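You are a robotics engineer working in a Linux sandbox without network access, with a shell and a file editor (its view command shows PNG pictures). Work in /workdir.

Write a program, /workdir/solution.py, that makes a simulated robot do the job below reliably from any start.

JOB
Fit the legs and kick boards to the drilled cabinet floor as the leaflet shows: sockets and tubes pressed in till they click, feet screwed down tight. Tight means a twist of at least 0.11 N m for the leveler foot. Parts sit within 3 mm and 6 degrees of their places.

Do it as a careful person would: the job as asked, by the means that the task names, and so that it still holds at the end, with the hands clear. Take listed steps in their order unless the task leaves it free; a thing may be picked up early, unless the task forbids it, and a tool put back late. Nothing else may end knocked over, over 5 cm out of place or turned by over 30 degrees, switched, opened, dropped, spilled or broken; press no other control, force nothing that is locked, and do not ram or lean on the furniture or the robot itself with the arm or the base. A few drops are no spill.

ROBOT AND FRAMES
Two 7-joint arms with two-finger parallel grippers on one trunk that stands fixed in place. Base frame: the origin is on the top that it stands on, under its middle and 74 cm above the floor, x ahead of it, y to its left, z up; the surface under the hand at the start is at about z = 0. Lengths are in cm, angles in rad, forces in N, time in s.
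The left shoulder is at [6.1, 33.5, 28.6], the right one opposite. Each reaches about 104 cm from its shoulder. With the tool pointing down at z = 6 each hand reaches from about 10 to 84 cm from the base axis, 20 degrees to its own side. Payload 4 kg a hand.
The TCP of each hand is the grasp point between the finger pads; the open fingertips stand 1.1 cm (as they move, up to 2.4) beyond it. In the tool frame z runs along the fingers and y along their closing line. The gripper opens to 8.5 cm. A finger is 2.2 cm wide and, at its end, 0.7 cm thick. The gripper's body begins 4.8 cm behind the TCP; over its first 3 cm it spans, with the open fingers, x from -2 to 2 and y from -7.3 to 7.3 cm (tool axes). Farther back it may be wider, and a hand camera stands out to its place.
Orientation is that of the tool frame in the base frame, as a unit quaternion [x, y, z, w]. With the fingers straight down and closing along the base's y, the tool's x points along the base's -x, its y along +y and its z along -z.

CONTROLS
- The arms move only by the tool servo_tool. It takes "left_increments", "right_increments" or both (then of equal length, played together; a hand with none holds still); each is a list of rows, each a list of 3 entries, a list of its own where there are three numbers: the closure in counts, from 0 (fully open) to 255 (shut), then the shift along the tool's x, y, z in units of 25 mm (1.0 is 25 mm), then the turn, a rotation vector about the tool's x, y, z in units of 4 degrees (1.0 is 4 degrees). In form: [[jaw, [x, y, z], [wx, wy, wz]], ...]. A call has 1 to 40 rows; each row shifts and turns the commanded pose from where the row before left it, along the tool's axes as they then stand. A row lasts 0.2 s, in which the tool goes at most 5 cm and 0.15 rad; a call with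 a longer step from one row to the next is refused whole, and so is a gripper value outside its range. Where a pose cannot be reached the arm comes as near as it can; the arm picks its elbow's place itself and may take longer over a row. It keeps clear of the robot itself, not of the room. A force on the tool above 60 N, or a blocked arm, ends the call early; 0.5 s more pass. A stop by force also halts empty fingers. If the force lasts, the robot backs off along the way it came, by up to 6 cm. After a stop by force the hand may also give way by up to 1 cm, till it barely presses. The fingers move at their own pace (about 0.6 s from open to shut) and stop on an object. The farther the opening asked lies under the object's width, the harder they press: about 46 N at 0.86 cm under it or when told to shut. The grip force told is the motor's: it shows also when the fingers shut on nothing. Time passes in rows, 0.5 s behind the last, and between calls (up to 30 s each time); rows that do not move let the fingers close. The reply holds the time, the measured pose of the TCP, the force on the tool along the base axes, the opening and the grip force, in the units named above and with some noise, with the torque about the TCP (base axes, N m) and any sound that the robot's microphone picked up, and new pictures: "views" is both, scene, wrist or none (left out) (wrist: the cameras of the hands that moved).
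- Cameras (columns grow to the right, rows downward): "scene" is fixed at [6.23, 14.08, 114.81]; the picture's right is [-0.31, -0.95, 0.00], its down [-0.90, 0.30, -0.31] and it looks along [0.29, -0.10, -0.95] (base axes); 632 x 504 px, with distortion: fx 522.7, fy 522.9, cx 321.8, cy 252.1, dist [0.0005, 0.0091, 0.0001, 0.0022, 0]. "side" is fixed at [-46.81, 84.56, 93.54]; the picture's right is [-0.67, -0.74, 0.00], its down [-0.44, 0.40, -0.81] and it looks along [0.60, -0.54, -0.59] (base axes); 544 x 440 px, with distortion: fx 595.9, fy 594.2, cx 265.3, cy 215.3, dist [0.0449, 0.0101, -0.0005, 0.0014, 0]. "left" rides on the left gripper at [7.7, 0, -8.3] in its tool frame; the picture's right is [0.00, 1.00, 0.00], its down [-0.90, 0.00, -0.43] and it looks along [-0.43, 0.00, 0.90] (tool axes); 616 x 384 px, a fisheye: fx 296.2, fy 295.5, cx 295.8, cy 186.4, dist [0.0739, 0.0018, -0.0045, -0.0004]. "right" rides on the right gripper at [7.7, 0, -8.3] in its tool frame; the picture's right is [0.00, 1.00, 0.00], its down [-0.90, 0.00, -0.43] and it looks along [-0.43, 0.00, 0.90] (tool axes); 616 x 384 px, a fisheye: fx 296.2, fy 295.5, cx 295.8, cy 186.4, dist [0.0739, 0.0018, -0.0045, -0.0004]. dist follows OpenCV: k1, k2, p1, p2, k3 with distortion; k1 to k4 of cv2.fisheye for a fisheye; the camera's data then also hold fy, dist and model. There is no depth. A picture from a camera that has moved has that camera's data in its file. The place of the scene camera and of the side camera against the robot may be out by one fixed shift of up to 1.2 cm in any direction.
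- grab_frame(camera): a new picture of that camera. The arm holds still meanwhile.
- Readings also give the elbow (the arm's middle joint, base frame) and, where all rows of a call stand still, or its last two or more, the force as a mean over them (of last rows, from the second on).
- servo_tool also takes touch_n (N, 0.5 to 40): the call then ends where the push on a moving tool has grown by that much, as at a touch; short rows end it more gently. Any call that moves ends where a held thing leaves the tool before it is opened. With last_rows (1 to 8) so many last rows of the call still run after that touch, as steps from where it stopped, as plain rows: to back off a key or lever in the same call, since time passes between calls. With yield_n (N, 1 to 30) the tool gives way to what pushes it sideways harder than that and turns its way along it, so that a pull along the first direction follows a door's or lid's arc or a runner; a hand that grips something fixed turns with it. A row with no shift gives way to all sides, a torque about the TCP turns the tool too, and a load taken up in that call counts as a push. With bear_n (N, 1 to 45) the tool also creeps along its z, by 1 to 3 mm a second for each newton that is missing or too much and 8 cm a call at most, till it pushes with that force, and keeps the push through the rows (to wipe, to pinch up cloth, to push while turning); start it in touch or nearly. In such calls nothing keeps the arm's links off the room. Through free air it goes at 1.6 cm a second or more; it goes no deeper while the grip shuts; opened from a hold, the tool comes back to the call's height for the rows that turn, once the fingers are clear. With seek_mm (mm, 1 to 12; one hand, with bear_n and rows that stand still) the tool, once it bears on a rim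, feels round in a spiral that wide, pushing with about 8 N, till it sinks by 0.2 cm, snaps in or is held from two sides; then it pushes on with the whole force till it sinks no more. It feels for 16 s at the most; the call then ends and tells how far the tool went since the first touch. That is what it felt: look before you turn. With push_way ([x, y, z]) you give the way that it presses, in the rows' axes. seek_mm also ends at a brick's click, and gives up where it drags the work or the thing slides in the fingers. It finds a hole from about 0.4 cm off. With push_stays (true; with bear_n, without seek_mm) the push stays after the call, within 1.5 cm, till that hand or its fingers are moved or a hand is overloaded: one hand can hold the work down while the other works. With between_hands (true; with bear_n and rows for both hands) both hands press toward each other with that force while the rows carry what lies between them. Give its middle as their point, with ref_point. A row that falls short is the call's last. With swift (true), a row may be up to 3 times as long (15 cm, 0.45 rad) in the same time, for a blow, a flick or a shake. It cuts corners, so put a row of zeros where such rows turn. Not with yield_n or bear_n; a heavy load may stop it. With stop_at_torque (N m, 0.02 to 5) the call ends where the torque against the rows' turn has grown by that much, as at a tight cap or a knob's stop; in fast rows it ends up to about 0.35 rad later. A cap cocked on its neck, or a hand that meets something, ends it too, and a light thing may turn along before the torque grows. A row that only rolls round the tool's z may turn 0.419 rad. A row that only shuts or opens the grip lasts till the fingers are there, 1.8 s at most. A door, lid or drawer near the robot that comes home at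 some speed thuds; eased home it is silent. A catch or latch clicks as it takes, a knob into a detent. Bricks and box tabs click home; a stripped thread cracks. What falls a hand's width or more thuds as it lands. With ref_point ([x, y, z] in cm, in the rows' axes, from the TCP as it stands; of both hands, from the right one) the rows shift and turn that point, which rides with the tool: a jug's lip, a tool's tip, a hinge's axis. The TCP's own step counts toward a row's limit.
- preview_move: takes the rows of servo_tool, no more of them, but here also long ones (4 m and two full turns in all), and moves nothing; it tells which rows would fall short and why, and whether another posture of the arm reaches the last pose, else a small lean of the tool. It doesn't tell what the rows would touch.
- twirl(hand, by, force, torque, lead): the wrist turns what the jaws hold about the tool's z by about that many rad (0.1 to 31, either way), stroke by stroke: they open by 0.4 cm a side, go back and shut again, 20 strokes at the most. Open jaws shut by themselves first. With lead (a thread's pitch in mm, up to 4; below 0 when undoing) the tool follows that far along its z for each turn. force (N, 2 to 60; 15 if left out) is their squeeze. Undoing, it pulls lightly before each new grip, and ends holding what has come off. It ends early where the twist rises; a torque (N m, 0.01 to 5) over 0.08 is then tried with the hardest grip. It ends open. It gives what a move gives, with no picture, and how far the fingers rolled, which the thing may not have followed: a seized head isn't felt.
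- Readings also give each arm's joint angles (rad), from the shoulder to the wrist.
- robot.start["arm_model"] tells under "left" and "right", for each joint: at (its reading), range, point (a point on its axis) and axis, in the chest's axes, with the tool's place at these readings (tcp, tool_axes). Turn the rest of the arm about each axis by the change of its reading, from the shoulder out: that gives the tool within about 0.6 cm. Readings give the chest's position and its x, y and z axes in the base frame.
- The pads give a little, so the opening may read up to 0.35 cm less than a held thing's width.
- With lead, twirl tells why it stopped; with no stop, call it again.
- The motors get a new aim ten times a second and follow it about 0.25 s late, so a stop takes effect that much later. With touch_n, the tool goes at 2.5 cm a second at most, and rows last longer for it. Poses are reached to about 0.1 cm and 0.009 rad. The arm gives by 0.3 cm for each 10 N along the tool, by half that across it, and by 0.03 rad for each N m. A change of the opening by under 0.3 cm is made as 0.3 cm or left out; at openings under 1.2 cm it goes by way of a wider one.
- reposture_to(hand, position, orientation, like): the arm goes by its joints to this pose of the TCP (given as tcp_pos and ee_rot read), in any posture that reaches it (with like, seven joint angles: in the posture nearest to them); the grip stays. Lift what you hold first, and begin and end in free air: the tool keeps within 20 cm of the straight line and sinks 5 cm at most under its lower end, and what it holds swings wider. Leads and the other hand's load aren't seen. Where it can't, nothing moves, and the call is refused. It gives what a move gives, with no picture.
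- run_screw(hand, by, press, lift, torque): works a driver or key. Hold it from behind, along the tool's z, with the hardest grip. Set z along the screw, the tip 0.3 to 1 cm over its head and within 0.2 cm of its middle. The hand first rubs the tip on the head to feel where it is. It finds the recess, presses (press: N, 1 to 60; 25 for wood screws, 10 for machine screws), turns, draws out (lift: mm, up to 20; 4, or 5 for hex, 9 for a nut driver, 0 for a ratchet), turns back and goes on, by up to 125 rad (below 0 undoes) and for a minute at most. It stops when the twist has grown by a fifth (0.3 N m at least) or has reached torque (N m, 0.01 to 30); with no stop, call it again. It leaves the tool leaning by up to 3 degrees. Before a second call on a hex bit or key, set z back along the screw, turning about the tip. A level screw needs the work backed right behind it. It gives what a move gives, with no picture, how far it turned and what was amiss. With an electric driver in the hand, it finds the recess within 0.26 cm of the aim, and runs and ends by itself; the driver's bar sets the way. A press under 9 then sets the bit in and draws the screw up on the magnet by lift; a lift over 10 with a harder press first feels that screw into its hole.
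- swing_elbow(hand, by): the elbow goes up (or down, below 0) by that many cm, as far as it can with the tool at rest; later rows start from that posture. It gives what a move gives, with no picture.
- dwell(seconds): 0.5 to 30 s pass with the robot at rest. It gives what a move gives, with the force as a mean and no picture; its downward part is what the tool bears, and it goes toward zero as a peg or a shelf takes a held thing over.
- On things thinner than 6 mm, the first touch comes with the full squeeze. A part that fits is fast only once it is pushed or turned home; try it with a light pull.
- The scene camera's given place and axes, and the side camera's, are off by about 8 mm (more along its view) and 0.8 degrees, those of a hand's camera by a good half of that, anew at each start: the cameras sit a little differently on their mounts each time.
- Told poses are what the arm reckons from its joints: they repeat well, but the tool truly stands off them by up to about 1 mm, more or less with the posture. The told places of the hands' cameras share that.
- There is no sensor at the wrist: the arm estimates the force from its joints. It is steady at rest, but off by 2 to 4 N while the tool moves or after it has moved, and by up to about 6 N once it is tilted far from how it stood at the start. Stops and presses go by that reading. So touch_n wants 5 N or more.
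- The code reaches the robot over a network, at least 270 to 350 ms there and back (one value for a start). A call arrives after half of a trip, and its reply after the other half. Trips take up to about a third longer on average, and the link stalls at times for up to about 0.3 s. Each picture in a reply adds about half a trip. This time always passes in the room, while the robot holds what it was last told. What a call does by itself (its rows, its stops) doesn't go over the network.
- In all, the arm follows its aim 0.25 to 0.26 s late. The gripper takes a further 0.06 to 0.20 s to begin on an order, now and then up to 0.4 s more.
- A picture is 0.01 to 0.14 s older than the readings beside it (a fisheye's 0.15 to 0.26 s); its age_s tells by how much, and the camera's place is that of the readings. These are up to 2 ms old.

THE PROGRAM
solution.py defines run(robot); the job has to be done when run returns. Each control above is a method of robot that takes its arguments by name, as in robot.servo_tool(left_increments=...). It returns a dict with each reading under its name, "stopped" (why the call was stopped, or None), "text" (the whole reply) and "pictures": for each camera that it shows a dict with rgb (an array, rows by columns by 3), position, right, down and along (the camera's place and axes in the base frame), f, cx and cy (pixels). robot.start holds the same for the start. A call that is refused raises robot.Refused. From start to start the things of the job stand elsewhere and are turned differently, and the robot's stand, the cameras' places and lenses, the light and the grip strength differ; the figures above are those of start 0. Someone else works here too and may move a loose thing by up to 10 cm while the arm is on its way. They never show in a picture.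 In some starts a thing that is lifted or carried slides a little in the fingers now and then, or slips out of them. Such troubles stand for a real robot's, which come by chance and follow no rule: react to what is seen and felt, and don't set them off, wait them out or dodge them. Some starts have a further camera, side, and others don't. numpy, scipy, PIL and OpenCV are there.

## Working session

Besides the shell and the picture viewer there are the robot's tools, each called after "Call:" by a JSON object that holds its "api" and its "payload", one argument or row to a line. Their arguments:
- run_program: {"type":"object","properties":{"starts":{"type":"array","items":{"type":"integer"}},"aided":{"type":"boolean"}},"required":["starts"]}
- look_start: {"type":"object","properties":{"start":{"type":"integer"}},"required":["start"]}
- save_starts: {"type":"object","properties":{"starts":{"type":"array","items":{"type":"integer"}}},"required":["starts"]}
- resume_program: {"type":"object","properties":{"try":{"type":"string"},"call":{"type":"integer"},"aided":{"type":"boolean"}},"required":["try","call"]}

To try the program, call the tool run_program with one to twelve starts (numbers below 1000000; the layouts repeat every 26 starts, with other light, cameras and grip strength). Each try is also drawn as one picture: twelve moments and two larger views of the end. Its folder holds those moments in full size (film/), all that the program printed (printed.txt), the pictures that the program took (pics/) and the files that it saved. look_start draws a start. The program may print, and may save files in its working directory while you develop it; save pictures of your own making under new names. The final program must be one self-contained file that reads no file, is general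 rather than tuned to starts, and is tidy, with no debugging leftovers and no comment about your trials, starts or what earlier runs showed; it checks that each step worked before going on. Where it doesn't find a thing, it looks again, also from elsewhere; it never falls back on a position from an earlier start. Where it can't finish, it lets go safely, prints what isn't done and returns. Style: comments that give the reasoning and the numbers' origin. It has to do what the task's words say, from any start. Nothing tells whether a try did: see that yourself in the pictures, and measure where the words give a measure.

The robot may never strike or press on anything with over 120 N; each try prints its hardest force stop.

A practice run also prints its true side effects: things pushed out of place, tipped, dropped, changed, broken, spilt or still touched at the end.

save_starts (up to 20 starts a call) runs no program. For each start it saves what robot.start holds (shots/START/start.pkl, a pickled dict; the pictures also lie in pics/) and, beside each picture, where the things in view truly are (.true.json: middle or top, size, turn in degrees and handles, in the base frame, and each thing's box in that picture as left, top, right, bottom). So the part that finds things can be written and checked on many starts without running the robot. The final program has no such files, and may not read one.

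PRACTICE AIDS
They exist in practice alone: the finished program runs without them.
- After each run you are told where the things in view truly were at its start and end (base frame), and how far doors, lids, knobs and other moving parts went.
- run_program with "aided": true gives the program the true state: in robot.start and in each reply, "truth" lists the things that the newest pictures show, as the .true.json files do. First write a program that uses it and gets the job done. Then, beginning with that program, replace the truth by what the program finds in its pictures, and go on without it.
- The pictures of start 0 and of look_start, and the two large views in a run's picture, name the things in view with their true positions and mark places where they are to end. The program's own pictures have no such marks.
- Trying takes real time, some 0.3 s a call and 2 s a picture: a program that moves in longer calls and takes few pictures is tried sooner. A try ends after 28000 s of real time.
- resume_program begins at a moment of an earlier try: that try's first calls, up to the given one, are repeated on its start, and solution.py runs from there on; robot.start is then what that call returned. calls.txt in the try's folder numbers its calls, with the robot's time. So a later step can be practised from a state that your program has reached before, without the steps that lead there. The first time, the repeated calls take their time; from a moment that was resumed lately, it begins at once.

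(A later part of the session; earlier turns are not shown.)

View /workdir/v/m0.png

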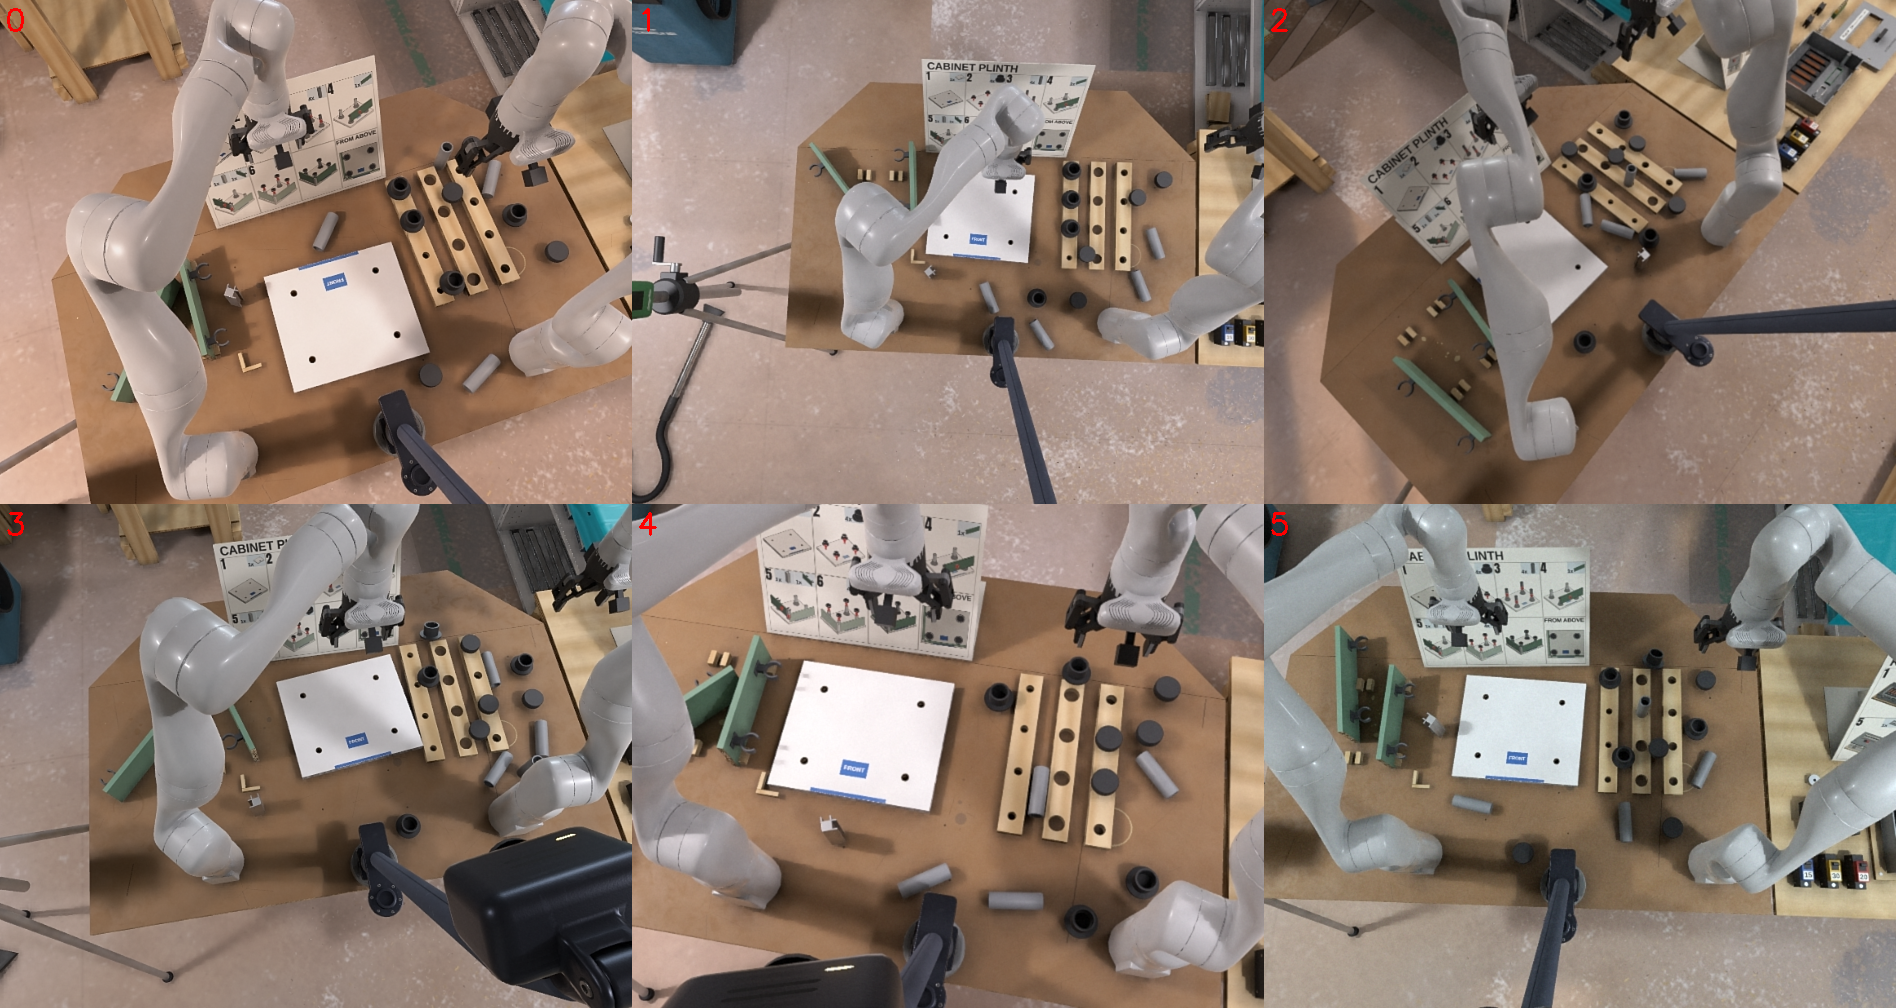

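View /workdir/v/m1.png

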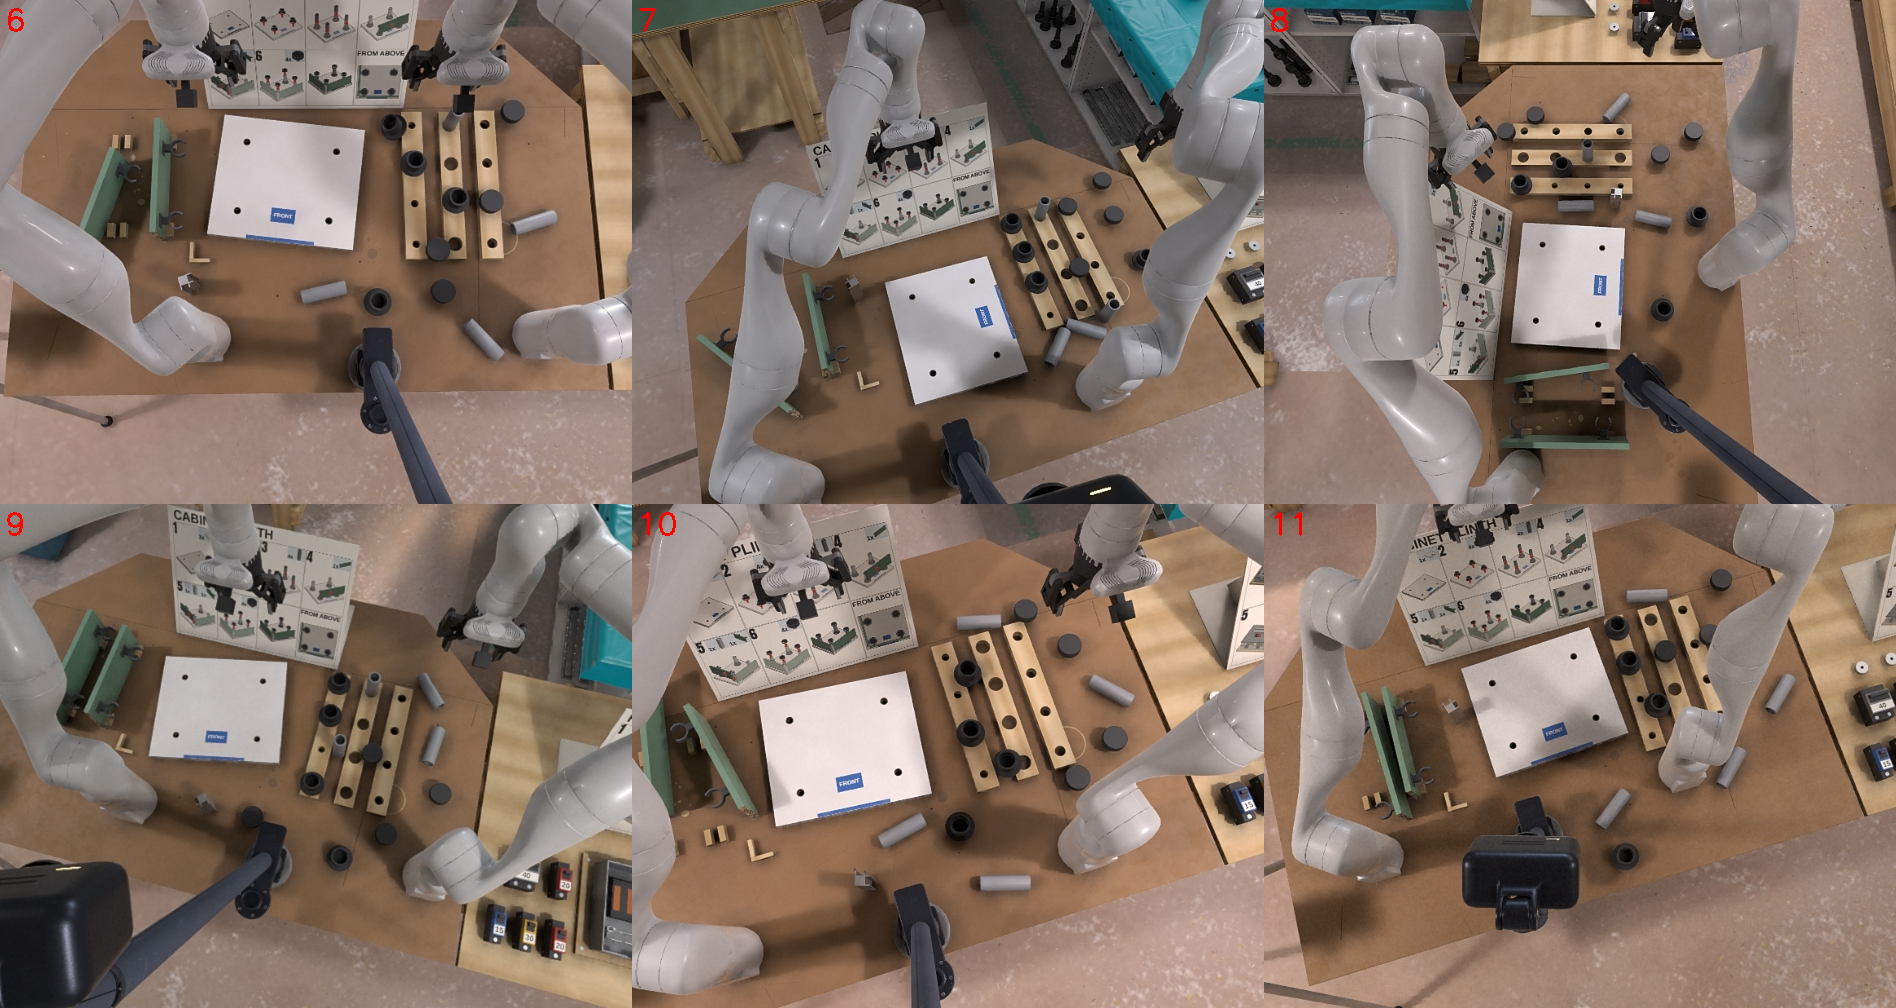

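```bash
cd /workdir; cat > survey2.py <<'E'
import pickle,cv2,numpy as np,json,glob,os,sys
for i in range(13,26):
    s=pickle.load(open(f'shots/{i}/start.pkl','rb'))
    th={}
    for f in glob.glob(f'shots/{i}/pics/*.true.json'):
        for t in json.load(open(f))['things']:
            th[(t['name'],tuple(t['centre']))]=t
    o=f"== {i} {'side' in s['pictures']} n={len(th)}"
    last=None
    for k in sorted(th):
        t=th[k]; n=t['name'].replace('leveler ','').split()[0]
        if n!=last: o+=f' |{n}'
        last=n
        o+=f" ({t['centre'][0]:.0f},{t['centre'][1]:.0f}"+(f",y{t['yaw']:.0f}" if n not in('foot','socket') else '')+(f",t{t['tilt']}" if t['tilt']>7 else '')+')'
    print(o)
E
python3 survey2.py; python3 -c "
import cv2,numpy as np
a=[cv2.imread(f'v/m{k}.png') for k in (2,3,4)]
cv2.imwrite('v/m234.png',cv2.resize(np.vstack([a[0],a[1],a[2][:504]]),None,fx=.75,fy=.75,interpolation=cv2.INTER_AREA))"
```

```text
== 13 True n=16 |corner (32,12,y76) |drilled (38,-8,y-91) |foot (25,-37) (26,-52) (36,-51) (55,-40) |socket (12,-9) (13,-50) (33,-38) (50,-30) |tube (11,-20,y66,t90) (18,-38,y54,t90) (19,-23,y-111,t90) (46,-56,y174,t90) |long (38,30,y180) |short (38,20,y180)
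== 14 True n=16 |corner (24,14,y61) |drilled (36,-17,y-90) |foot (13,-60) (38,-66) (50,-55) (53,-66) |socket (17,-21) (33,-40) (42,-40) (50,-40) |tube (9,-46,y-115,t90) (17,-32,y95,t90) (24,-63,y-94,t90) (52,-26,y70,t90) |long (29,30,y-12) |short (36,6,y3)
== 15 True n=16 |corner (19,19,y166) |drilled (35,-4,y-167) |foot (25,-45) (33,-45) (41,-41) (53,-50) |socket (24,-34) (26,-25) (41,-53) (50,-30) |tube (10,-48,y153,t90) (16,-35,y96,t90) (25,-56,y-17,t90) (50,-38,y-90) |long (38,42,y53) |short (38,20,y180)
== 16 True n=16 |corner (47,33,y1) |drilled (38,13,y87) |foot (20,-25) (21,-7) (32,-30) (41,-32) |socket (9,-15) (33,-10) (42,-10) (50,-10) |tube (11,3,y144,t90) (16,18,y147,t90) (54,-28,y-103,t90) (56,-20,y-1,t89) |long (37,60,y-162) |short (38,40,y180)
== 17 True n=16 |corner (44,32,y43) |drilled (39,12,y-86) |foot (27,-22) (37,-21) (41,-36) (54,-32) |socket (5,-9) (17,-26) (42,-10) (56,-20,t29) |tube (13,12,y127,t90) (19,-2,y-45,t90) (35,-13,y-129) (47,-30,y5,t90) |long (41,59,y39) |short (38,40,y180)
== 18 True n=16 |corner (11,19,y-1) |drilled (31,14,y0) |foot (11,-15) (20,-20) (35,-28) (48,-16) |socket (14,-5) (28,-4) (37,-13) (45,-4) |tube (8,-22,y175,t90) (26,-28,y2,t90) (29,-16,y-91,t90) (47,-25,y168,t90) |long (31,64,y64) |short (32,45,y180)
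== 19 True n=16 |corner (42,51,y156) |drilled (33,9,y99) |foot (16,-42) (24,-47) (37,-35) (44,-40) |socket (0,-23) (17,-14) (28,-24) (46,-24) |tube (4,-8,y12,t90) (11,3,y12,t90) (34,-45,y-19,t90) (37,-28,y-90) |long (32,38,y5) |short (32,30,y180)
== 20 True n=16 |corner (27,28,y-158) |drilled (35,-6,y-83) |foot (13,-21) (24,-53) (34,-41) (46,-51) |socket (25,-30) (33,-30) (42,-30) (50,-30) |tube (19,-43,y79,t90) (30,-50,y69) (40,-51,y140,t90) (55,-55,y124,t90) |long (41,39,y-87) |short (38,20,y180)
== 21 True n=16 |corner (12,19,y-88) |drilled (37,-3,y-99) |foot (24,-42) (26,-56) (41,-60) (55,-45) |socket (12,-8) (18,-33) (34,-33) (50,-30) |tube (11,-51,y-13,t90) (32,-24,y-3,t90) (42,-33,y-179,t90) (53,-52,y154,t90) |long (44,34,y-1) |short (38,20,y180)
== 22 True n=16 |corner (31,59,y122) |drilled (36,16,y-81) |foot (7,-10) (42,-25) (54,-31) (55,-13) |socket (20,-6,t29) (24,-31) (33,-10) (37,-37) |tube (9,14,y61,t90) (46,-32,y103,t90) (50,-13,y87) (61,-18,y98,t90) |long (38,50,y180) |short (38,40,y180)
== 23 True n=16 |corner (15,25,y-88) |drilled (35,19,y86) |foot (30,-13) (31,-22) (39,-21) (41,-35) |socket (4,-12) (14,-4) (24,-35) (50,-10) |tube (13,6,y-169,t90) (34,-36,y-62,t90) (39,-14,y-92,t90) (49,-38,y-109,t90) |long (43,53,y-158) |short (26,40,y-180)
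== 24 True n=16 |corner (42,43,y137) |drilled (24,12,y-86) |foot (0,-21) (23,-11) (43,-26) (44,-39) |socket (14,-12) (37,-14) (44,-1) (45,-14) |tube (17,-40,y103,t90) (29,-36,y-32,t90) (33,-8,y-11,t90) (37,-22,y-90) |long (28,51,y175) |short (32,35,y180)
== 25 True n=16 |corner (15,26,y-97) |drilled (38,12,y-90) |foot (12,-9) (12,-23) (41,-28) (54,-21) |socket (24,-14) (33,-13) (42,-10) (50,-10) |tube (14,2,y-23,t90) (16,14,y147,t90) (34,-38,y-98,t90) (66,-16,y-126,t90) |long (38,50,y180) |short (40,39,y2)
```

View /workdir/v/m234.png

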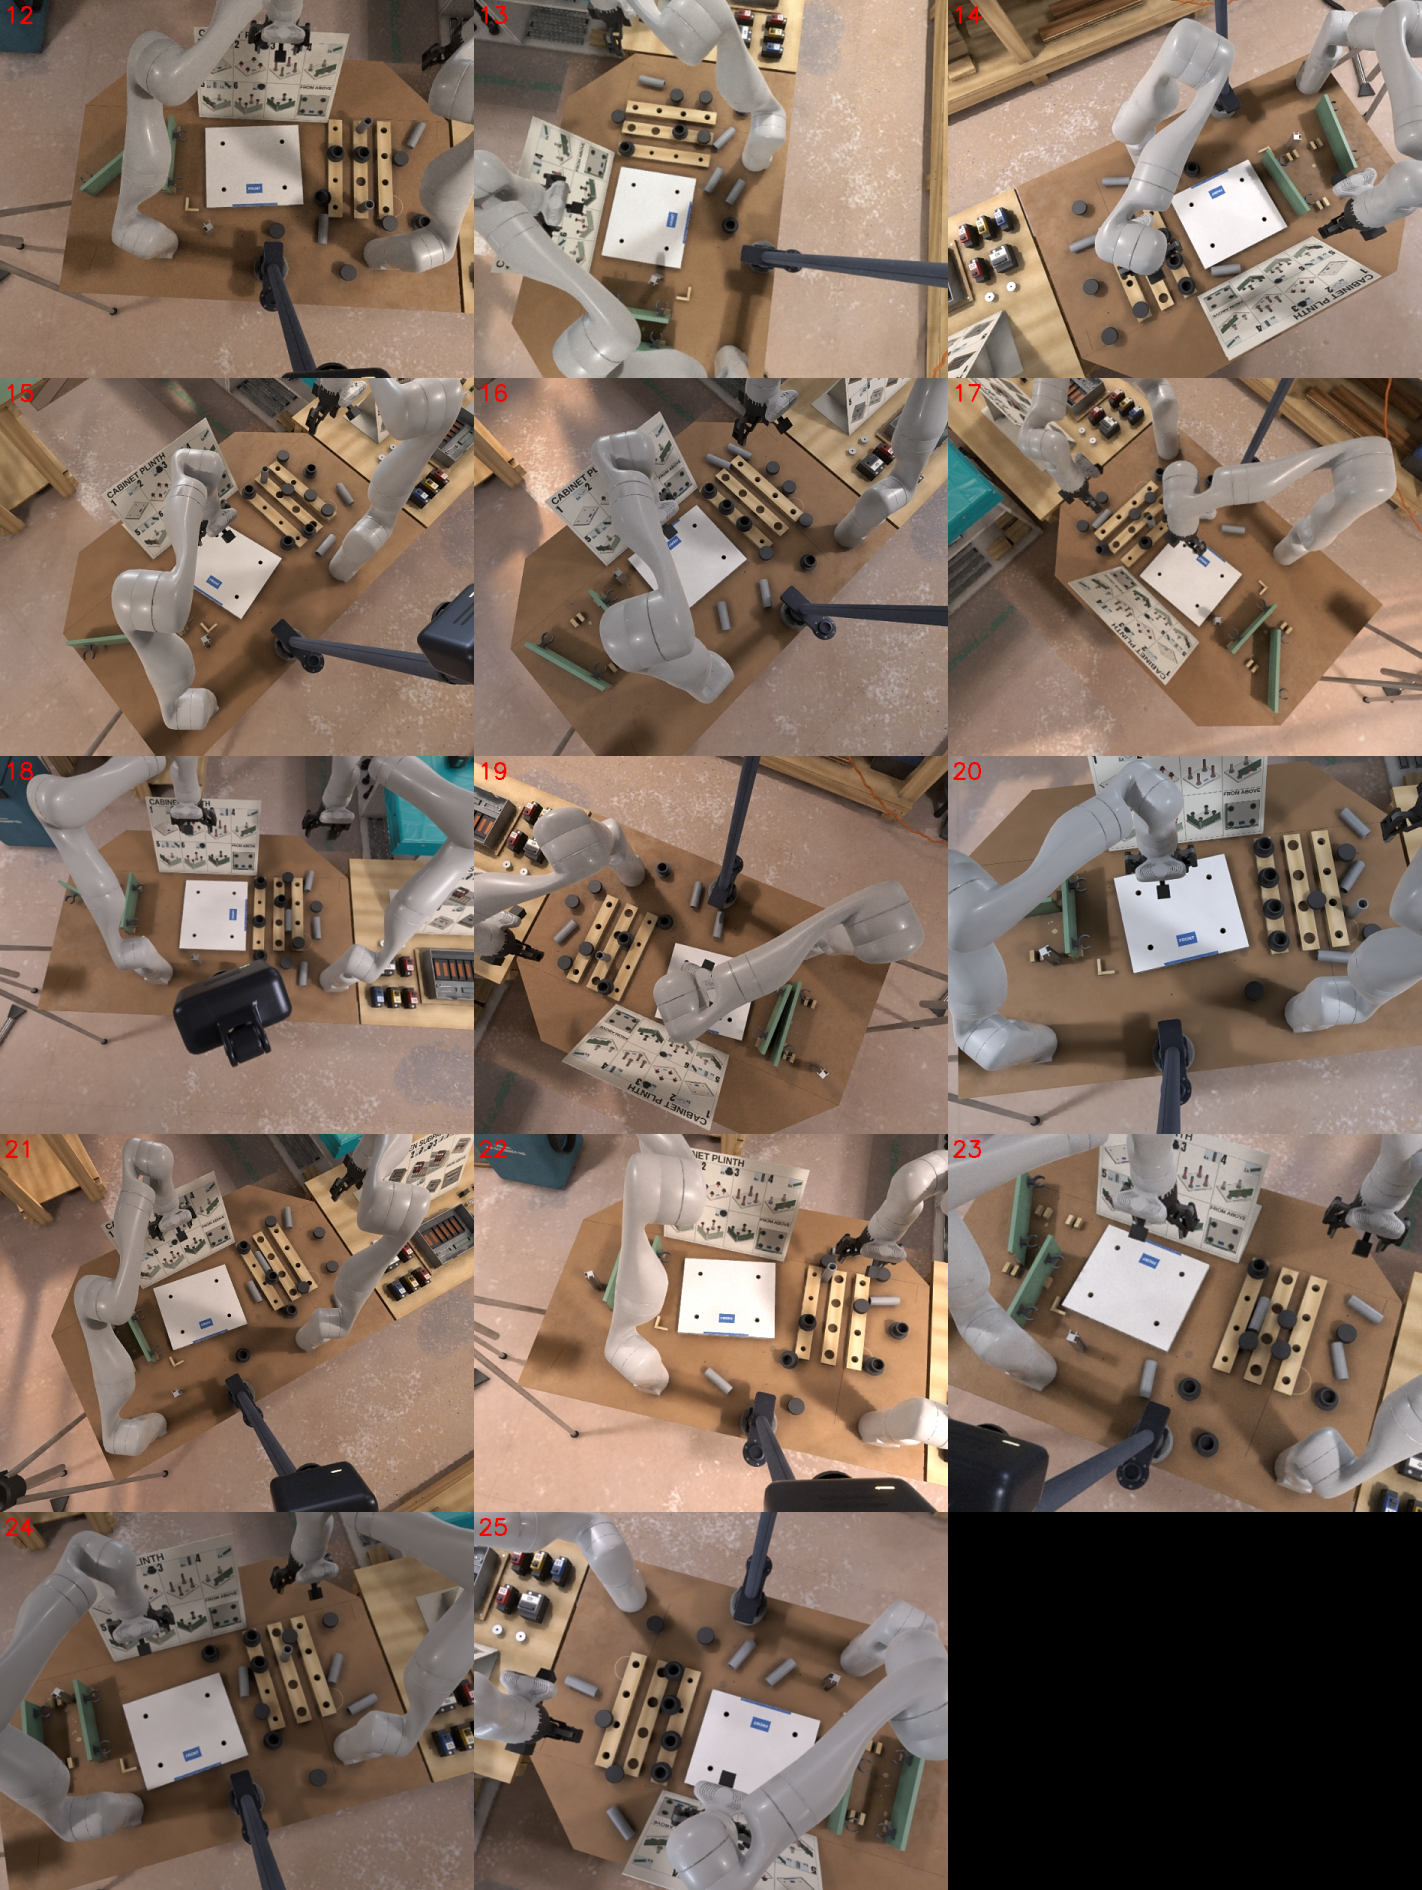

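```bash
cd /workdir; cat > xlib.py <<'E'
import numpy as np, math, pickle
from scipy.spatial.transform import Rotation as Rot
def unit(v):
    v=np.asarray(v,float); return v/np.linalg.norm(v)
def Rz(a): return Rot.from_rotvec([0,0,a]).as_matrix()
def Rv(v): return Rot.from_rotvec(v).as_matrix()
DOWN=np.diag([-1.,1,-1])
def down(yaw_deg=0,pitch_deg=0):
    # pitch>0: fingers lean toward tool -x (forward at yaw 0)
    return Rz(math.radians(yaw_deg))@DOWN@Rv([0,-math.radians(pitch_deg),0])
def counts(w): return int(round(np.clip(255*(1-w/8.5),0,255)))
class X:
    def __init__(s,robot):
        s.r=robot; s.last=robot.start; s.jaw={'left':0,'right':0}
        for h in s.jaw:
            if s.last[h+'_grasp_force']>5: s.jaw[h]=255
    def pose(s,h):
        return np.array(s.last[h+'_tcp_pos']),Rot.from_quat(s.last[h+'_ee_rot']).as_matrix()
    def rows(s,h,p,R,step=4.5,astep=0.14,jaw=None,frm=None):
        p0,R0=frm or s.pose(h)
        p=np.asarray(p,float)
        rv=Rot.from_matrix(R0.T@R).as_rotvec()
        n=max(1,math.ceil(np.linalg.norm(p-p0)/step),math.ceil(np.linalg.norm(rv)/astep))
        out=[];Rc=R0
        for i in range(n):
            d=Rc.T@(p-p0)/n
            out.append([s.jaw[h] if jaw is None else jaw,(d/2.5).tolist(),(np.degrees(rv/n)/4).tolist()])
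            Rc=Rc@Rv(rv/n)
        return out
    def servo(s,h,rows,**k):
        for i in range(0,len(rows),40):
            s.last=s.r.servo_tool(**{h+'_increments':rows[i:i+40]},**k)
            if s.last['stopped']: break
        s.jaw[h]=rows[-1][0]
        return s.last
    def go(s,h,p,R=None,step=4.5,astep=0.14,jaw=None,say=True,**k):
        if R is None: R=s.pose(h)[1]
        r=s.servo(h,s.rows(h,p,R,step,astep,jaw),**k)
        q,Q=s.pose(h)
        if say: print('go',h,np.round(p,2),'err',np.round(q-p,2),'rot %.1f'%np.degrees(Rot.from_matrix(R.T@Q).magnitude()),s.brief(h))
        return r
    def brief(s,h):
        r=s.last
        extra=[l for l in r['text'].split('\n') if not l.startswith(('left_','right_','t:','chest'))]
        return f"t={r['t']} F={r[h+'_contact_force']} T={r[h+'_wrist_torque']} w={r[h+'_gripper_width']} g={r[h+'_grasp_force']} stop={r['stopped']} {extra}"
    def grip(s,h,c,**k):
        s.servo(h,[[c,[0,0,0],[0,0,0]]],**k); print('grip',c,s.brief(h))
    def snap(s,cam):
        r=s.r.grab_frame(camera=cam); return r
    def lookat(s,h,target,dist,yaw,elev):
        # camera at distance dist from target, looking along heading yaw, elev deg below the horizon
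        pitch=(90-elev)-25.46
        R=down(yaw,pitch)
        al=R@np.array([-0.43,0,0.903])
        c=np.asarray(target)-al*dist
        return c-R@np.array([7.7,0,-8.3]),R
E
cat > solution.py <<'E'
import sys; sys.path.insert(0,'/workdir')
from xlib import *
def run(robot):
    x=X(robot)
    print(robot.start.keys()); print(robot.start.get('truth'))
    r=x.go('left',[45,8,30],down(0),views='wrist'); print(r['text']); print(r.keys())
    for y in (17,4,-6):
        for z in (20,8):
            p,R=x.lookat('left',[59+z*0.55-0,y,z+3],20,0,45)
            print(p)
            x.go('left',p,R,views='wrist')
    x.go('left',[40,8,25],down(0))
    for (t,d,yaw,el) in [([36.9,23.9,9],17,0,85),([36.9,23.9,6],19,60,50),([37.5,30.2,6],24,90,60),([37.5,30.2,6],24,90,88),([35.4,45.5,6],24,54,88)]:
        p,R=x.lookat('left',t,d,yaw,el); print(p)
        x.go('left',p+[0,0,6],R)
        x.go('left',p,R,views='wrist')
        x.go('left',p+[0,0,6],R)
    for (t,d,yaw,el) in [([45.9,-41.3,1.4],20,-36+90,60),([45.9,-41.3,1.4],20,-36,60),([53.8,-31.4,9],16,0,88),([35.7,-42.6,2],20,0,55),([24.5,-47.3,1.7],20,-40,50)]:
        p,R=x.lookat('right',t,d,yaw,el); print(p)
        x.go('right',p+[0,0,8],R)
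        x.go('right',p,R,views='wrist')
        x.go('right',p+[0,0,8],R)
    r=x.snap('scene'); print(r.keys(), r['text'])
E
python3 -c "
from xlib import *
x=X.__new__(X)
for (t,d,yaw,el) in [([70,4,23],20,0,45),([63.4,4,11],20,0,45),([36.9,23.9,9],17,0,85),([36.9,23.9,6],19,60,50),([37.5,30.2,6],24,90,60),([37.5,30.2,6],24,90,88),([45.9,-41.3,1.4],20,-36+90,60),([53.8,-31.4,9],16,0,88),([35.7,-42.6,2],20,0,55),([24.5,-47.3,1.7],20,-40,50)]:
    p,R=x.lookat('left',t,d,yaw,el); print(t,p.round(1),R[:,2].round(2))
"
```

```text
[70, 4, 23] [65.9  4.  31.9] [ 0.33  0.   -0.94]
[63.4, 4, 11] [59.3  4.  19.9] [ 0.33  0.   -0.94]
[36.9, 23.9, 9] [39.7 23.9 15.5] [-0.35  0.   -0.94]
[36.9, 23.9, 6] [35.6 21.6 14.5] [ 0.13  0.22 -0.97]
[37.5, 30.2, 6] [37.5 26.5 19.1] [ 0.    0.08 -1.  ]
[37.5, 30.2, 6] [37.5 33.1 19.3] [-0.   -0.4  -0.92]
[45.9, -41.3, 1.4] [ 44.9 -42.7  11.1] [ 0.05  0.06 -1.  ]
[53.8, -31.4, 9] [ 57.  -31.4  14.3] [-0.4   0.   -0.92]
[35.7, -42.6, 2] [ 33.2 -42.6  11.5] [ 0.17  0.   -0.99]
[24.5, -47.3, 1.7] [ 22.  -45.2  10.9] [ 0.19 -0.16 -0.97]
```

```bash
cd /workdir; cat > cam.py <<'E'
import numpy as np, cv2, json
class Cam:
    def __init__(s,d):
        s.p=np.array(d['position'],float)
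        R=np.array([d['right'],d['down'],d['along']],float).T
        u,_,vt=np.linalg.svd(R); s.R=u@vt
        s.f=np.array([d['f'],d.get('fy',d['f'])]); s.c=np.array([d['cx'],d['cy']])
        s.k=np.array(d.get('dist',[0]*5),float); s.fish=d.get('model')=='fisheye'
        s.rgb=d.get('rgb')
    def proj(s,P):
        q=(np.asarray(P,float)-s.p)@s.R
        if s.fish:
            r=np.hypot(q[...,0],q[...,1]); th=np.arctan2(r,q[...,2]); t2=th*th; k=s.k
            g=th*(1+t2*(k[0]+t2*(k[1]+t2*(k[2]+t2*k[3]))))/np.maximum(r,1e-9)
            return q[...,:2]*g[...,None]*s.f+s.c
        x=q[...,0]/q[...,2];y=q[...,1]/q[...,2];r2=x*x+y*y;k=s.k
        g=1+r2*(k[0]+r2*(k[1]+r2*k[4]))
        return np.stack([x*g+2*k[2]*x*y+k[3]*(r2+2*x*x),y*g+k[2]*(r2+2*y*y)+2*k[3]*x*y],-1)*s.f+s.c
    def ray(s,uv):
        m=(np.asarray(uv,float)-s.c)/s.f;k=s.k
        if s.fish:
            d=np.linalg.norm(m,axis=-1);th=d.copy()
            for _ in range(12):
                t2=th*th; th=d/(1+t2*(k[0]+t2*(k[1]+t2*(k[2]+t2*k[3]))))
            q=np.concatenate([m*(np.sin(th)/np.maximum(d,1e-9))[...,None],np.cos(th)[...,None]],-1)
        else:
            x,y=m[...,0],m[...,1]
            for _ in range(10):
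                r2=x*x+y*y;g=1+r2*(k[0]+r2*(k[1]+r2*k[4]))
                x,y=(m[...,0]-2*k[2]*x*y-k[3]*(r2+2*x*x))/g,(m[...,1]-k[2]*(r2+2*y*y)-2*k[3]*x*y)/g
            q=np.stack([x,y,np.ones_like(x)],-1);q/=np.linalg.norm(q,axis=-1,keepdims=True)
        return q@s.R.T
    def atz(s,uv,z):
        d=s.ray(uv); return s.p+d*((z-s.p[2])/d[...,2])[...,None]
def load(path):
    d=json.load(open(path[:-4]+'.json')); d['rgb']=cv2.imread(path)[...,::-1].copy(); return Cam(d)
def tri(obs):
    A=np.zeros((3,3));b=np.zeros(3)
    for c,uv in obs:
        d=c.ray(uv);M=np.eye(3)-np.outer(d,d);A+=M;b+=M@c.p
    return np.linalg.solve(A,b)
E
python3 -c "
from cam import *
a=load('shots/0/pics/000_scene.png');b=load('shots/0/pics/000_side.png')
f=lambda *v:np.array(v)/2.4
print(tri([(a,f(899,133)),(b,f(603,184))]),tri([(a,f(926,429)),(b,f(690,426))]),tri([(a,f(521,548)),(b,f(391,572))]))
print('post',tri([(a,f(965,1030)),(b,f(990,660))]),tri([(a,f(909,955)),(b,f(906,628))]),tri([(a,f(968,937)),(b,f(940,607))]),tri([(a,f(1005,1140)),(b,f(1070,695))]))
print(b.atz(f(975,787),0),b.atz(f(922,765),0),b.atz(f(1030,765),0),a.atz(f(897,1030),3))
"
```

```text
[ 70.75151483 -17.54187706  26.77985903] [ 54.93498997 -17.16723058   1.50718028] [55.85423256 24.66308545  0.71786607]
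post [ 0.80999564  0.36392161 11.09328634] [ 7.68423735  2.79580097 11.65645633] [ 7.62208365 -2.10556652 11.36146707] [-7.17939462  0.64945454 12.82022607]
[-1.67189559e+00  3.91875843e+00  1.42108547e-14] [3.07916563 5.28036446 0.        ] [-3.29503223 -1.86171995  0.        ] [1.82545642 4.48484459 3.        ]
```

```bash
cd /workdir; python3 - <<'E'
s=open('solution.py').read()
s=s.replace("""    for y in (17,4,-6):
        for z in (20,8):
            p,R=x.lookat('left',[59+z*0.55-0,y,z+3],20,0,45)""","""    for y in (14,4,-8):
        for z in (19,8):
            p,R=x.lookat('left',[55+z*0.58,y,z],19,0,25)""")
open('solution.py','w').write(s)
E
python3 -c "
from xlib import *
x=X.__new__(X)
for z in (19,8):
    p,R=x.lookat('left',[55+z*.58,4,z],19,0,25); print(p.round(1),R[:,2].round(2), (p-[55,4,0])@unit([-1,0,.58]))
"
```

```text
[60.   4.  25.5] [ 0.64  0.   -0.77] 8.467813924512525
[53.6  4.  14.5] [ 0.64  0.   -0.77] 8.46781392451252
```

Call:
{"api": "run_program", "payload": {
  "starts": [0],
  "aided": true
}}

```text
start 0: the program ran to its end; ended at 69 s after 39 calls; force stops 0; side effects: none; picture: runs/003_start0/film.png
truly, at the start (base frame, cm): drilled cabinet floor middle [26.2, 2.4, 0.9], turned 88.0 degrees; long kick board middle [35.4, 45.5, 4.5], turned -36.0 degrees; short kick board middle [37.5, 30.2, 4.5], turned 180.0 degrees; corner connector middle [36.9, 23.9, 4.5], turned -124.0 degrees; leveler socket middle [25.3, -22.6, 2.2], turned 46.0 degrees; leveler socket middle [35.7, -42.6, 2.1], turned 89.0 degrees; leveler socket middle [41.8, -19.5, 2.3], turned -90.0 degrees; leveler socket middle [50.4, -19.5, 2.3], turned -90.0 degrees; leveler tube middle [5.1, -20.8, 1.4], turned -64.0 degrees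; leveler tube middle [45.8, 0.3, 1.4], turned 138.0 degrees; leveler tube middle [45.9, -41.3, 1.4], turned -36.0 degrees; leveler tube middle [53.8, -31.4, 4.6], turned 49.0 degrees; leveler foot middle [55.0, -39.9, 1.7], turned -106.0 degrees; leveler foot middle [45.2, -30.8, 1.7], turned 144.0 degrees; leveler foot middle [8.2, -10.1, 1.7], turned -164.0 degrees; leveler foot middle [24.5, -47.3, 1.7], turned 69.0 degrees
truly, at the end (base frame, cm): drilled cabinet floor middle [26.2, 2.4, 0.9], turned 88.0 degrees; long kick board middle [35.4, 45.5, 4.5], turned -36.0 degrees; short kick board middle [37.5, 30.2, 4.5], turned 180.0 degrees; corner connector middle [36.9, 23.9, 4.5], turned -124.0 degrees; leveler socket middle [25.3, -22.6, 2.2], turned 46.0 degrees; leveler socket middle [35.7, -42.6, 2.1], turned 89.0 degrees; leveler socket middle [41.8, -19.5, 2.3], turned -90.0 degrees; leveler socket middle [50.4, -19.5, 2.3], turned -90.0 degrees; leveler tube middle [5.1, -20.8, 1.4], turned -64.0 degrees; leveler tube middle [45.8, 0.3, 1.4], turned 138.0 degrees; leveler tube middle [45.9, -41.3, 1.4], turned -36.0 degrees; leveler tube middle [53.8, -31.4, 4.6], turned 49.0 degrees; leveler foot middle [55.0, -39.9, 1.7], turned -106.0 degrees; leveler foot middle [45.2, -30.8, 1.7], turned 144.0 degrees; leveler foot middle [8.2, -10.1, 1.7], turned -164.0 degrees; leveler foot middle [24.5, -47.3, 1.7], turned 69.0 degrees
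ol's z of: [5.76, -1.571]"]
[ 56.9997899  -31.4         14.31334627]
go right [ 57.   -31.4   22.31] err [ 0.07  0.02 -0.07] rot 0.5 t=54.2 F=[-0.4, -0.3, 0.3] T=[-0.05, -0.02, -0.08] w=8.51 g=0.2 stop=None ["right joints allow a turn about the tool's z of: [6.109, -0.349]"]
go right [ 57.   -31.4   14.31] err [ 0.03 -0.09  0.05] rot 0.3 t=55.5 F=[0.4, 0.6, 0.3] T=[-0.19, -0.06, 0.12] w=8.51 g=0.0 stop=None ["right joints allow a turn about the tool's z of: [6.109, -0.524]"]
go right [ 57.   -31.4   22.31] err [-0.07  0.06  0.04] rot 0.5 t=57.1 F=[0.4, 0.0, 0.7] T=[-0.13, 0.08, -0.06] w=8.51 g=0.0 stop=None ["right joints allow a turn about the tool's z of: [6.109, -0.349]"]
[ 33.19486232 -42.6         11.47585802]
go right [ 33.19 -42.6   19.48] err [ 0.06 -0.08 -0.04] rot 0.4 t=60.2 F=[0.9, 0.2, -1.7] T=[0.0, 0.12, 0.11] w=8.51 g=0.0 stop=None ["right joints allow a turn about the tool's z of: [6.283, -1.222]"]
go right [ 33.19 -42.6   11.48] err [-0.04 -0.05  0.07] rot 0.5 t=62.2 F=[-0.8, 1.1, -0.3] T=[-0.26, -0.16, -0.13] w=8.51 g=0.1 stop=None ["right joints allow a turn about the tool's z of: [6.283, -1.047]"]
go right [ 33.19 -42.6   19.48] err [ 0.07 -0.01 -0.04] rot 0.3 t=63.8 F=[0.4, 0.3, -0.9] T=[-0.21, 0.13, -0.09] w=8.51 g=0.0 stop=None ["right joints allow a turn about the tool's z of: [6.283, -1.222]"]
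[ 21.95559846 -45.1649936   10.92146238]
go right [ 21.96 -45.16  18.92] err [1.84 0.41 0.08] rot 6.2 t=66.2 F=[1.8, 0.4, -1.4] T=[-0.13, 0.25, 0.08] w=8.51 g=0.0 stop=None ['right hand out of reach, approached as far as the arm can: row 6 (row 6: joint 4 at its end (1 is at the shoulder); short by 2.0 cm and 0.122 rad)', "right joints allow a turn about the tool's z of: [6.283, -0.175]"]
go right [ 21.96 -45.16  10.92] err [1.86 0.41 8.1 ] rot 6.3 t=67.3 F=[1.8, 0.3, -1.4] T=[-0.13, 0.25, 0.08] w=8.51 g=0.0 stop=None ['right hand out of reach, approached as far as the arm can: row 1 (row 1: joint 4 at its end (1 is at the shoulder); short by 4.1 cm and 0.052 rad)', "right joints allow a turn about the tool's z of: [6.283, -0.175]"]
go right [ 21.96 -45.16  18.92] err [1.86 0.41 0.1 ] rot 6.3 t=68.5 F=[1.7, 0.3, -1.3] T=[-0.13, 0.25, 0.07] w=8.51 g=0.0 stop=None ['right hand out of reach, approached as far as the arm can: row 1 (row 1: joint 4 at its end (1 is at the shoulder); short by 1.9 cm and 0.105 rad)', "right joints allow a turn about the tool's z of: [6.283, -0.175]"]
dict_keys(['stopped', 'text', 'taken', 'truth', 'pictures']) taken
```

```bash
cd /workdir; ls runs/003_start0 runs/003_start0/pics | head -60 | tr '\n' ' '; cat runs/003_start0/calls.txt | head -5; sed -n '2p' runs/003_start0/printed.txt | cut -c1-900; sed -n '3,40p' runs/003_start0/printed.txt | cut -c1-230
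```

```text
runs/003_start0: calls.txt film film.png pics printed.txt solution.py  runs/003_start0/pics: 000_left.json 000_left.png 000_right.json 000_right.png 000_scene.json 000_scene.png 000_side.json 000_side.png 001_left.json 001_left.png 002_left.json 002_left.png 003_left.json 003_left.png 005_left.json 005_left.png 006_left.json 006_left.png 007_left.json 007_left.png 009_left.json 009_left.png 013_left.json 013_left.png 017_left.json 017_left.png 020_left.json 020_left.png 024_left.json 024_left.png 028_left.json 028_left.png 032_right.json 032_right.png 036_right.json 036_right.png 040_right.json 040_right.png 044_right.json 044_right.png 048_right.json 048_right.png 050_scene.json 050_scene.png 1 1.3 s servo_tool
2 3.6 s servo_tool
3 6.0 s servo_tool
4 8.4 s servo_tool
5 10.2 s servo_tool
[{'name': 'drilled cabinet floor', 'centre': [26.2, 2.4, 0.9], 'size': [30.0, 26.0, 1.8], 'yaw': 88.0, 'tilt': 0, 'foot_top_z': [0.0, 1.8]}, {'name': 'long kick board', 'centre': [35.4, 45.5, 4.5], 'size': [27.2, 5.9, 9.0], 'yaw': -36.0, 'tilt': 0, 'foot_top_z': [0.0, 9.0]}, {'name': 'short kick board', 'centre': [37.5, 30.2, 4.5], 'size': [23.2, 5.9, 9.0], 'yaw': 180.0, 'tilt': 0, 'foot_top_z': [0.0, 9.0]}, {'name': 'corner connector', 'centre': [36.9, 23.9, 4.5], 'size': [2.6, 2.6, 9.0], 'yaw': -124.0, 'tilt': 0, 'foot_top_z': [0.0, 9.0]}, {'name': 'leveler socket', 'centre': [25.3, -22.6, 2.2], 'size': [5.6, 5.6, 4.2], 'yaw': 46.0, 'tilt': 4, 'foot_top_z': [-0.1, 4.6]}, {'name': 'leveler socket', 'centre': [35.7, -42.6, 2.1], 'size': [5.6, 5.6, 4.2], 'yaw': 89.0, 'tilt': 0, 'foot_top_z': [0.0, 4.2]}, {'name': 'leveler socket', 'centre': [41.8, -19.5, 2.3], 'size': [5.6, 5.6, 4.2], 'ya
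go left [45  8 30] err [-0.11  0.    0.02] rot 0.3 t=1.3 F=[-0.4, -0.7, 1.4] T=[0.12, -0.08, -0.02] w=8.51 g=0.0 stop=None ["left joints allow a turn about the tool's z of: [1.396, -6.283]"]
t: 1.3
left_tcp_pos: [44.89, 8.0, 30.02]
left_ee_rot: [-0.001, 1.0, -0.001, 0.002]
left_contact_force: [-0.4, -0.7, 1.4]
left_wrist_torque: [0.12, -0.08, -0.02]
left_gripper_width: 8.51
left_grasp_force: 0.0
left_joint angles: [0.215, 0.433, -0.552, 1.396, 0.227, 1.372, 2.372]
left_elbow: [23.11, 29.89, 66.93]
right_tcp_pos: [37.42, -26.7, 34.04]
right_ee_rot: [0.0, 1.0, 0.0, 0.0]
right_contact_force: [0.0, 0.1, -0.1]
right_wrist_torque: [0.0, 0.01, -0.03]
right_gripper_width: 8.51
right_grasp_force: 0.1
right_joint angles: [2.089, -0.545, 1.278, 1.752, 0.518, 1.564, 2.279]
right_elbow: [17.4, -51.0, 64.9]
left joints allow a turn about the tool's z of: [1.396, -6.283]
chest position: [-0.02, -0.01, 28.59]
chest axes: [[1.0, 0.0, 0.0], [0.0, 1.0, 0.0], [0.0, 0.0, 1.0]]
dict_keys(['stopped', 'text', 't', 'left_tcp_pos', 'left_ee_rot', 'left_contact_force', 'left_wrist_torque', 'left_gripper_width', 'left_grasp_force', 'left_joint angles', 'left_elbow', 'right_tcp_pos', 'right_ee_rot', 'right_cont
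[60.01903059 14.         25.5311343 ]
go left [60.02 14.   25.53] err [ 0.05 -0.02 -0.09] rot 0.4 t=3.6 F=[-0.1, -0.7, 1.0] T=[0.15, 0.18, 0.03] w=8.51 g=0.0 stop=None ["left joints allow a turn about the tool's z of: [1.222, -6.283]"]
[53.63903059 14.         14.5311343 ]
go left [53.64 14.   14.53] err [ 0.07  0.02 -0.  ] rot 0.1 t=6.0 F=[0.8, -0.1, -0.7] T=[-0.15, 0.08, -0.05] w=8.51 g=0.1 stop=None ["left joints allow a turn about the tool's z of: [2.094, -6.283]"]
[60.01903059  4.         25.5311343 ]
go left [60.02  4.   25.53] err [-0.07  0.   -0.05] rot 0.3 t=8.4 F=[0.3, 1.9, -0.2] T=[-0.22, 0.06, -0.14] w=8.51 g=0.0 stop=None ["left joints allow a turn about the tool's z of: [1.396, -6.283]"]
[53.63903059  4.         14.5311343 ]
go left [53.64  4.   14.53] err [ 0.05 -0.03  0.14] rot 0.2 t=10.2 F=[0.7, 0.5, 0.1] T=[-0.14, 0.0, -0.02] w=8.51 g=0.1 stop=None ["left joints allow a turn about the tool's z of: [1.92, -6.283]"]
[60.01903059 -8.         25.5311343 ]
go left [60.02 -8.   25.53] err [-0.03  0.1  -0.13] rot 0.4 t=12.0 F=[-0.3, 1.0, 1.1] T=[-0.34, 0.16, -0.13] w=8.51 g=0.0 stop=None ["left joints allow a turn about the tool's z of: [1.396, -6.109]"]
[53.63903059 -8.         14.5311343 ]
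go left [53.64 -8.   14.53] err [ 0.08 -0.06  0.07] rot 0.6 t=13.7 F=[-0.2, 0.8, 0.4] T=[-0.06, 0.01, -0.03] w=8.51 g=0.1 stop=None ["left joints allow a turn about the tool's z of: [1.745, -6.109]"]
go left [40  8 25] err [ 0.09 -0.02  0.17] rot 0.4 t=16.0 F=[0.1, -0.5, 0.4] T=[-0.03, 0.07, 0.03] w=8.51 g=0.2 stop=None ["left joints allow a turn about the tool's z of: [0.698, -6.283]"]
[39.73009827 23.9        15.46987209]
go left [39.73 23.9  21.47] err [-0.15  0.08 -0.08] rot 0.4 t=17.9 F=[-1.3, -2.2, 0.7] T=[0.19, -0.26, -0.21] w=8.51 g=0.0 stop=None ["left joints allow a turn about the tool's z of: [1.222, -6.283]"]
go left [39.73 23.9  15.47] err [ 0.02 -0.05 -0.01] rot 0.5 t=19.2 F=[-0.7, -0.3, 0.7] T=[-0.01, -0.02, -0.08] w=8.51 g=0.0 stop=None ["left joints allow a turn about the tool's z of: [1.396, -6.283]"]
```

```bash
cd /workdir; cat > mont.py <<'E'
import sys,cv2,numpy as np,glob
# mont.py out cols scale [crop=x0,y0,x1,y1] [flip] files...
out,cols,sc=sys.argv[1],int(sys.argv[2]),float(sys.argv[3]); a=sys.argv[4:]
crop=None;flip=False
if a[0].startswith('crop='): crop=list(map(int,a[0][5:].split(',')));a=a[1:]
if a[0]=='flip': flip=True;a=a[1:]
ims=[]
for f in a:
    im=cv2.imread(f)
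    if crop: im=im[crop[1]:crop[3],crop[0]:crop[2]]
    if flip: im=im[::-1,::-1]
    im=cv2.resize(im,None,fx=sc,fy=sc,interpolation=cv2.INTER_CUBIC if sc>1 else cv2.INTER_AREA)
    cv2.putText(im,f.split('/')[-1][:-4],(3,14),0,.5,(0,255,255),1); ims.append(im)
H=max(i.shape[0] for i in ims);W=max(i.shape[1] for i in ims)
ims=[cv2.copyMakeBorder(i,0,H-i.shape[0],0,W-i.shape[1],0) for i in ims]
while len(ims)%cols: ims.append(ims[0]*0)
cv2.imwrite(out,np.vstack([np.hstack(ims[i:i+cols]) for i in range(0,len(ims),cols)]))
E
P=runs/003_start0/pics; python3 mont.py v/a.png 2 1.8 crop=100,0,520,300 flip $P/00{2,7,3,9}_left.png;  python3 mont.py v/b.png 2 1.7 crop=100,0,520,300 $P/0{17,20,24,28}_left.png; python3 mont.py v/c.png 3 2.4 crop=200,90,400,270 $P/0{32,36,40,44,48}_right.png $P/013_left.png
```

```text
(no output)
```

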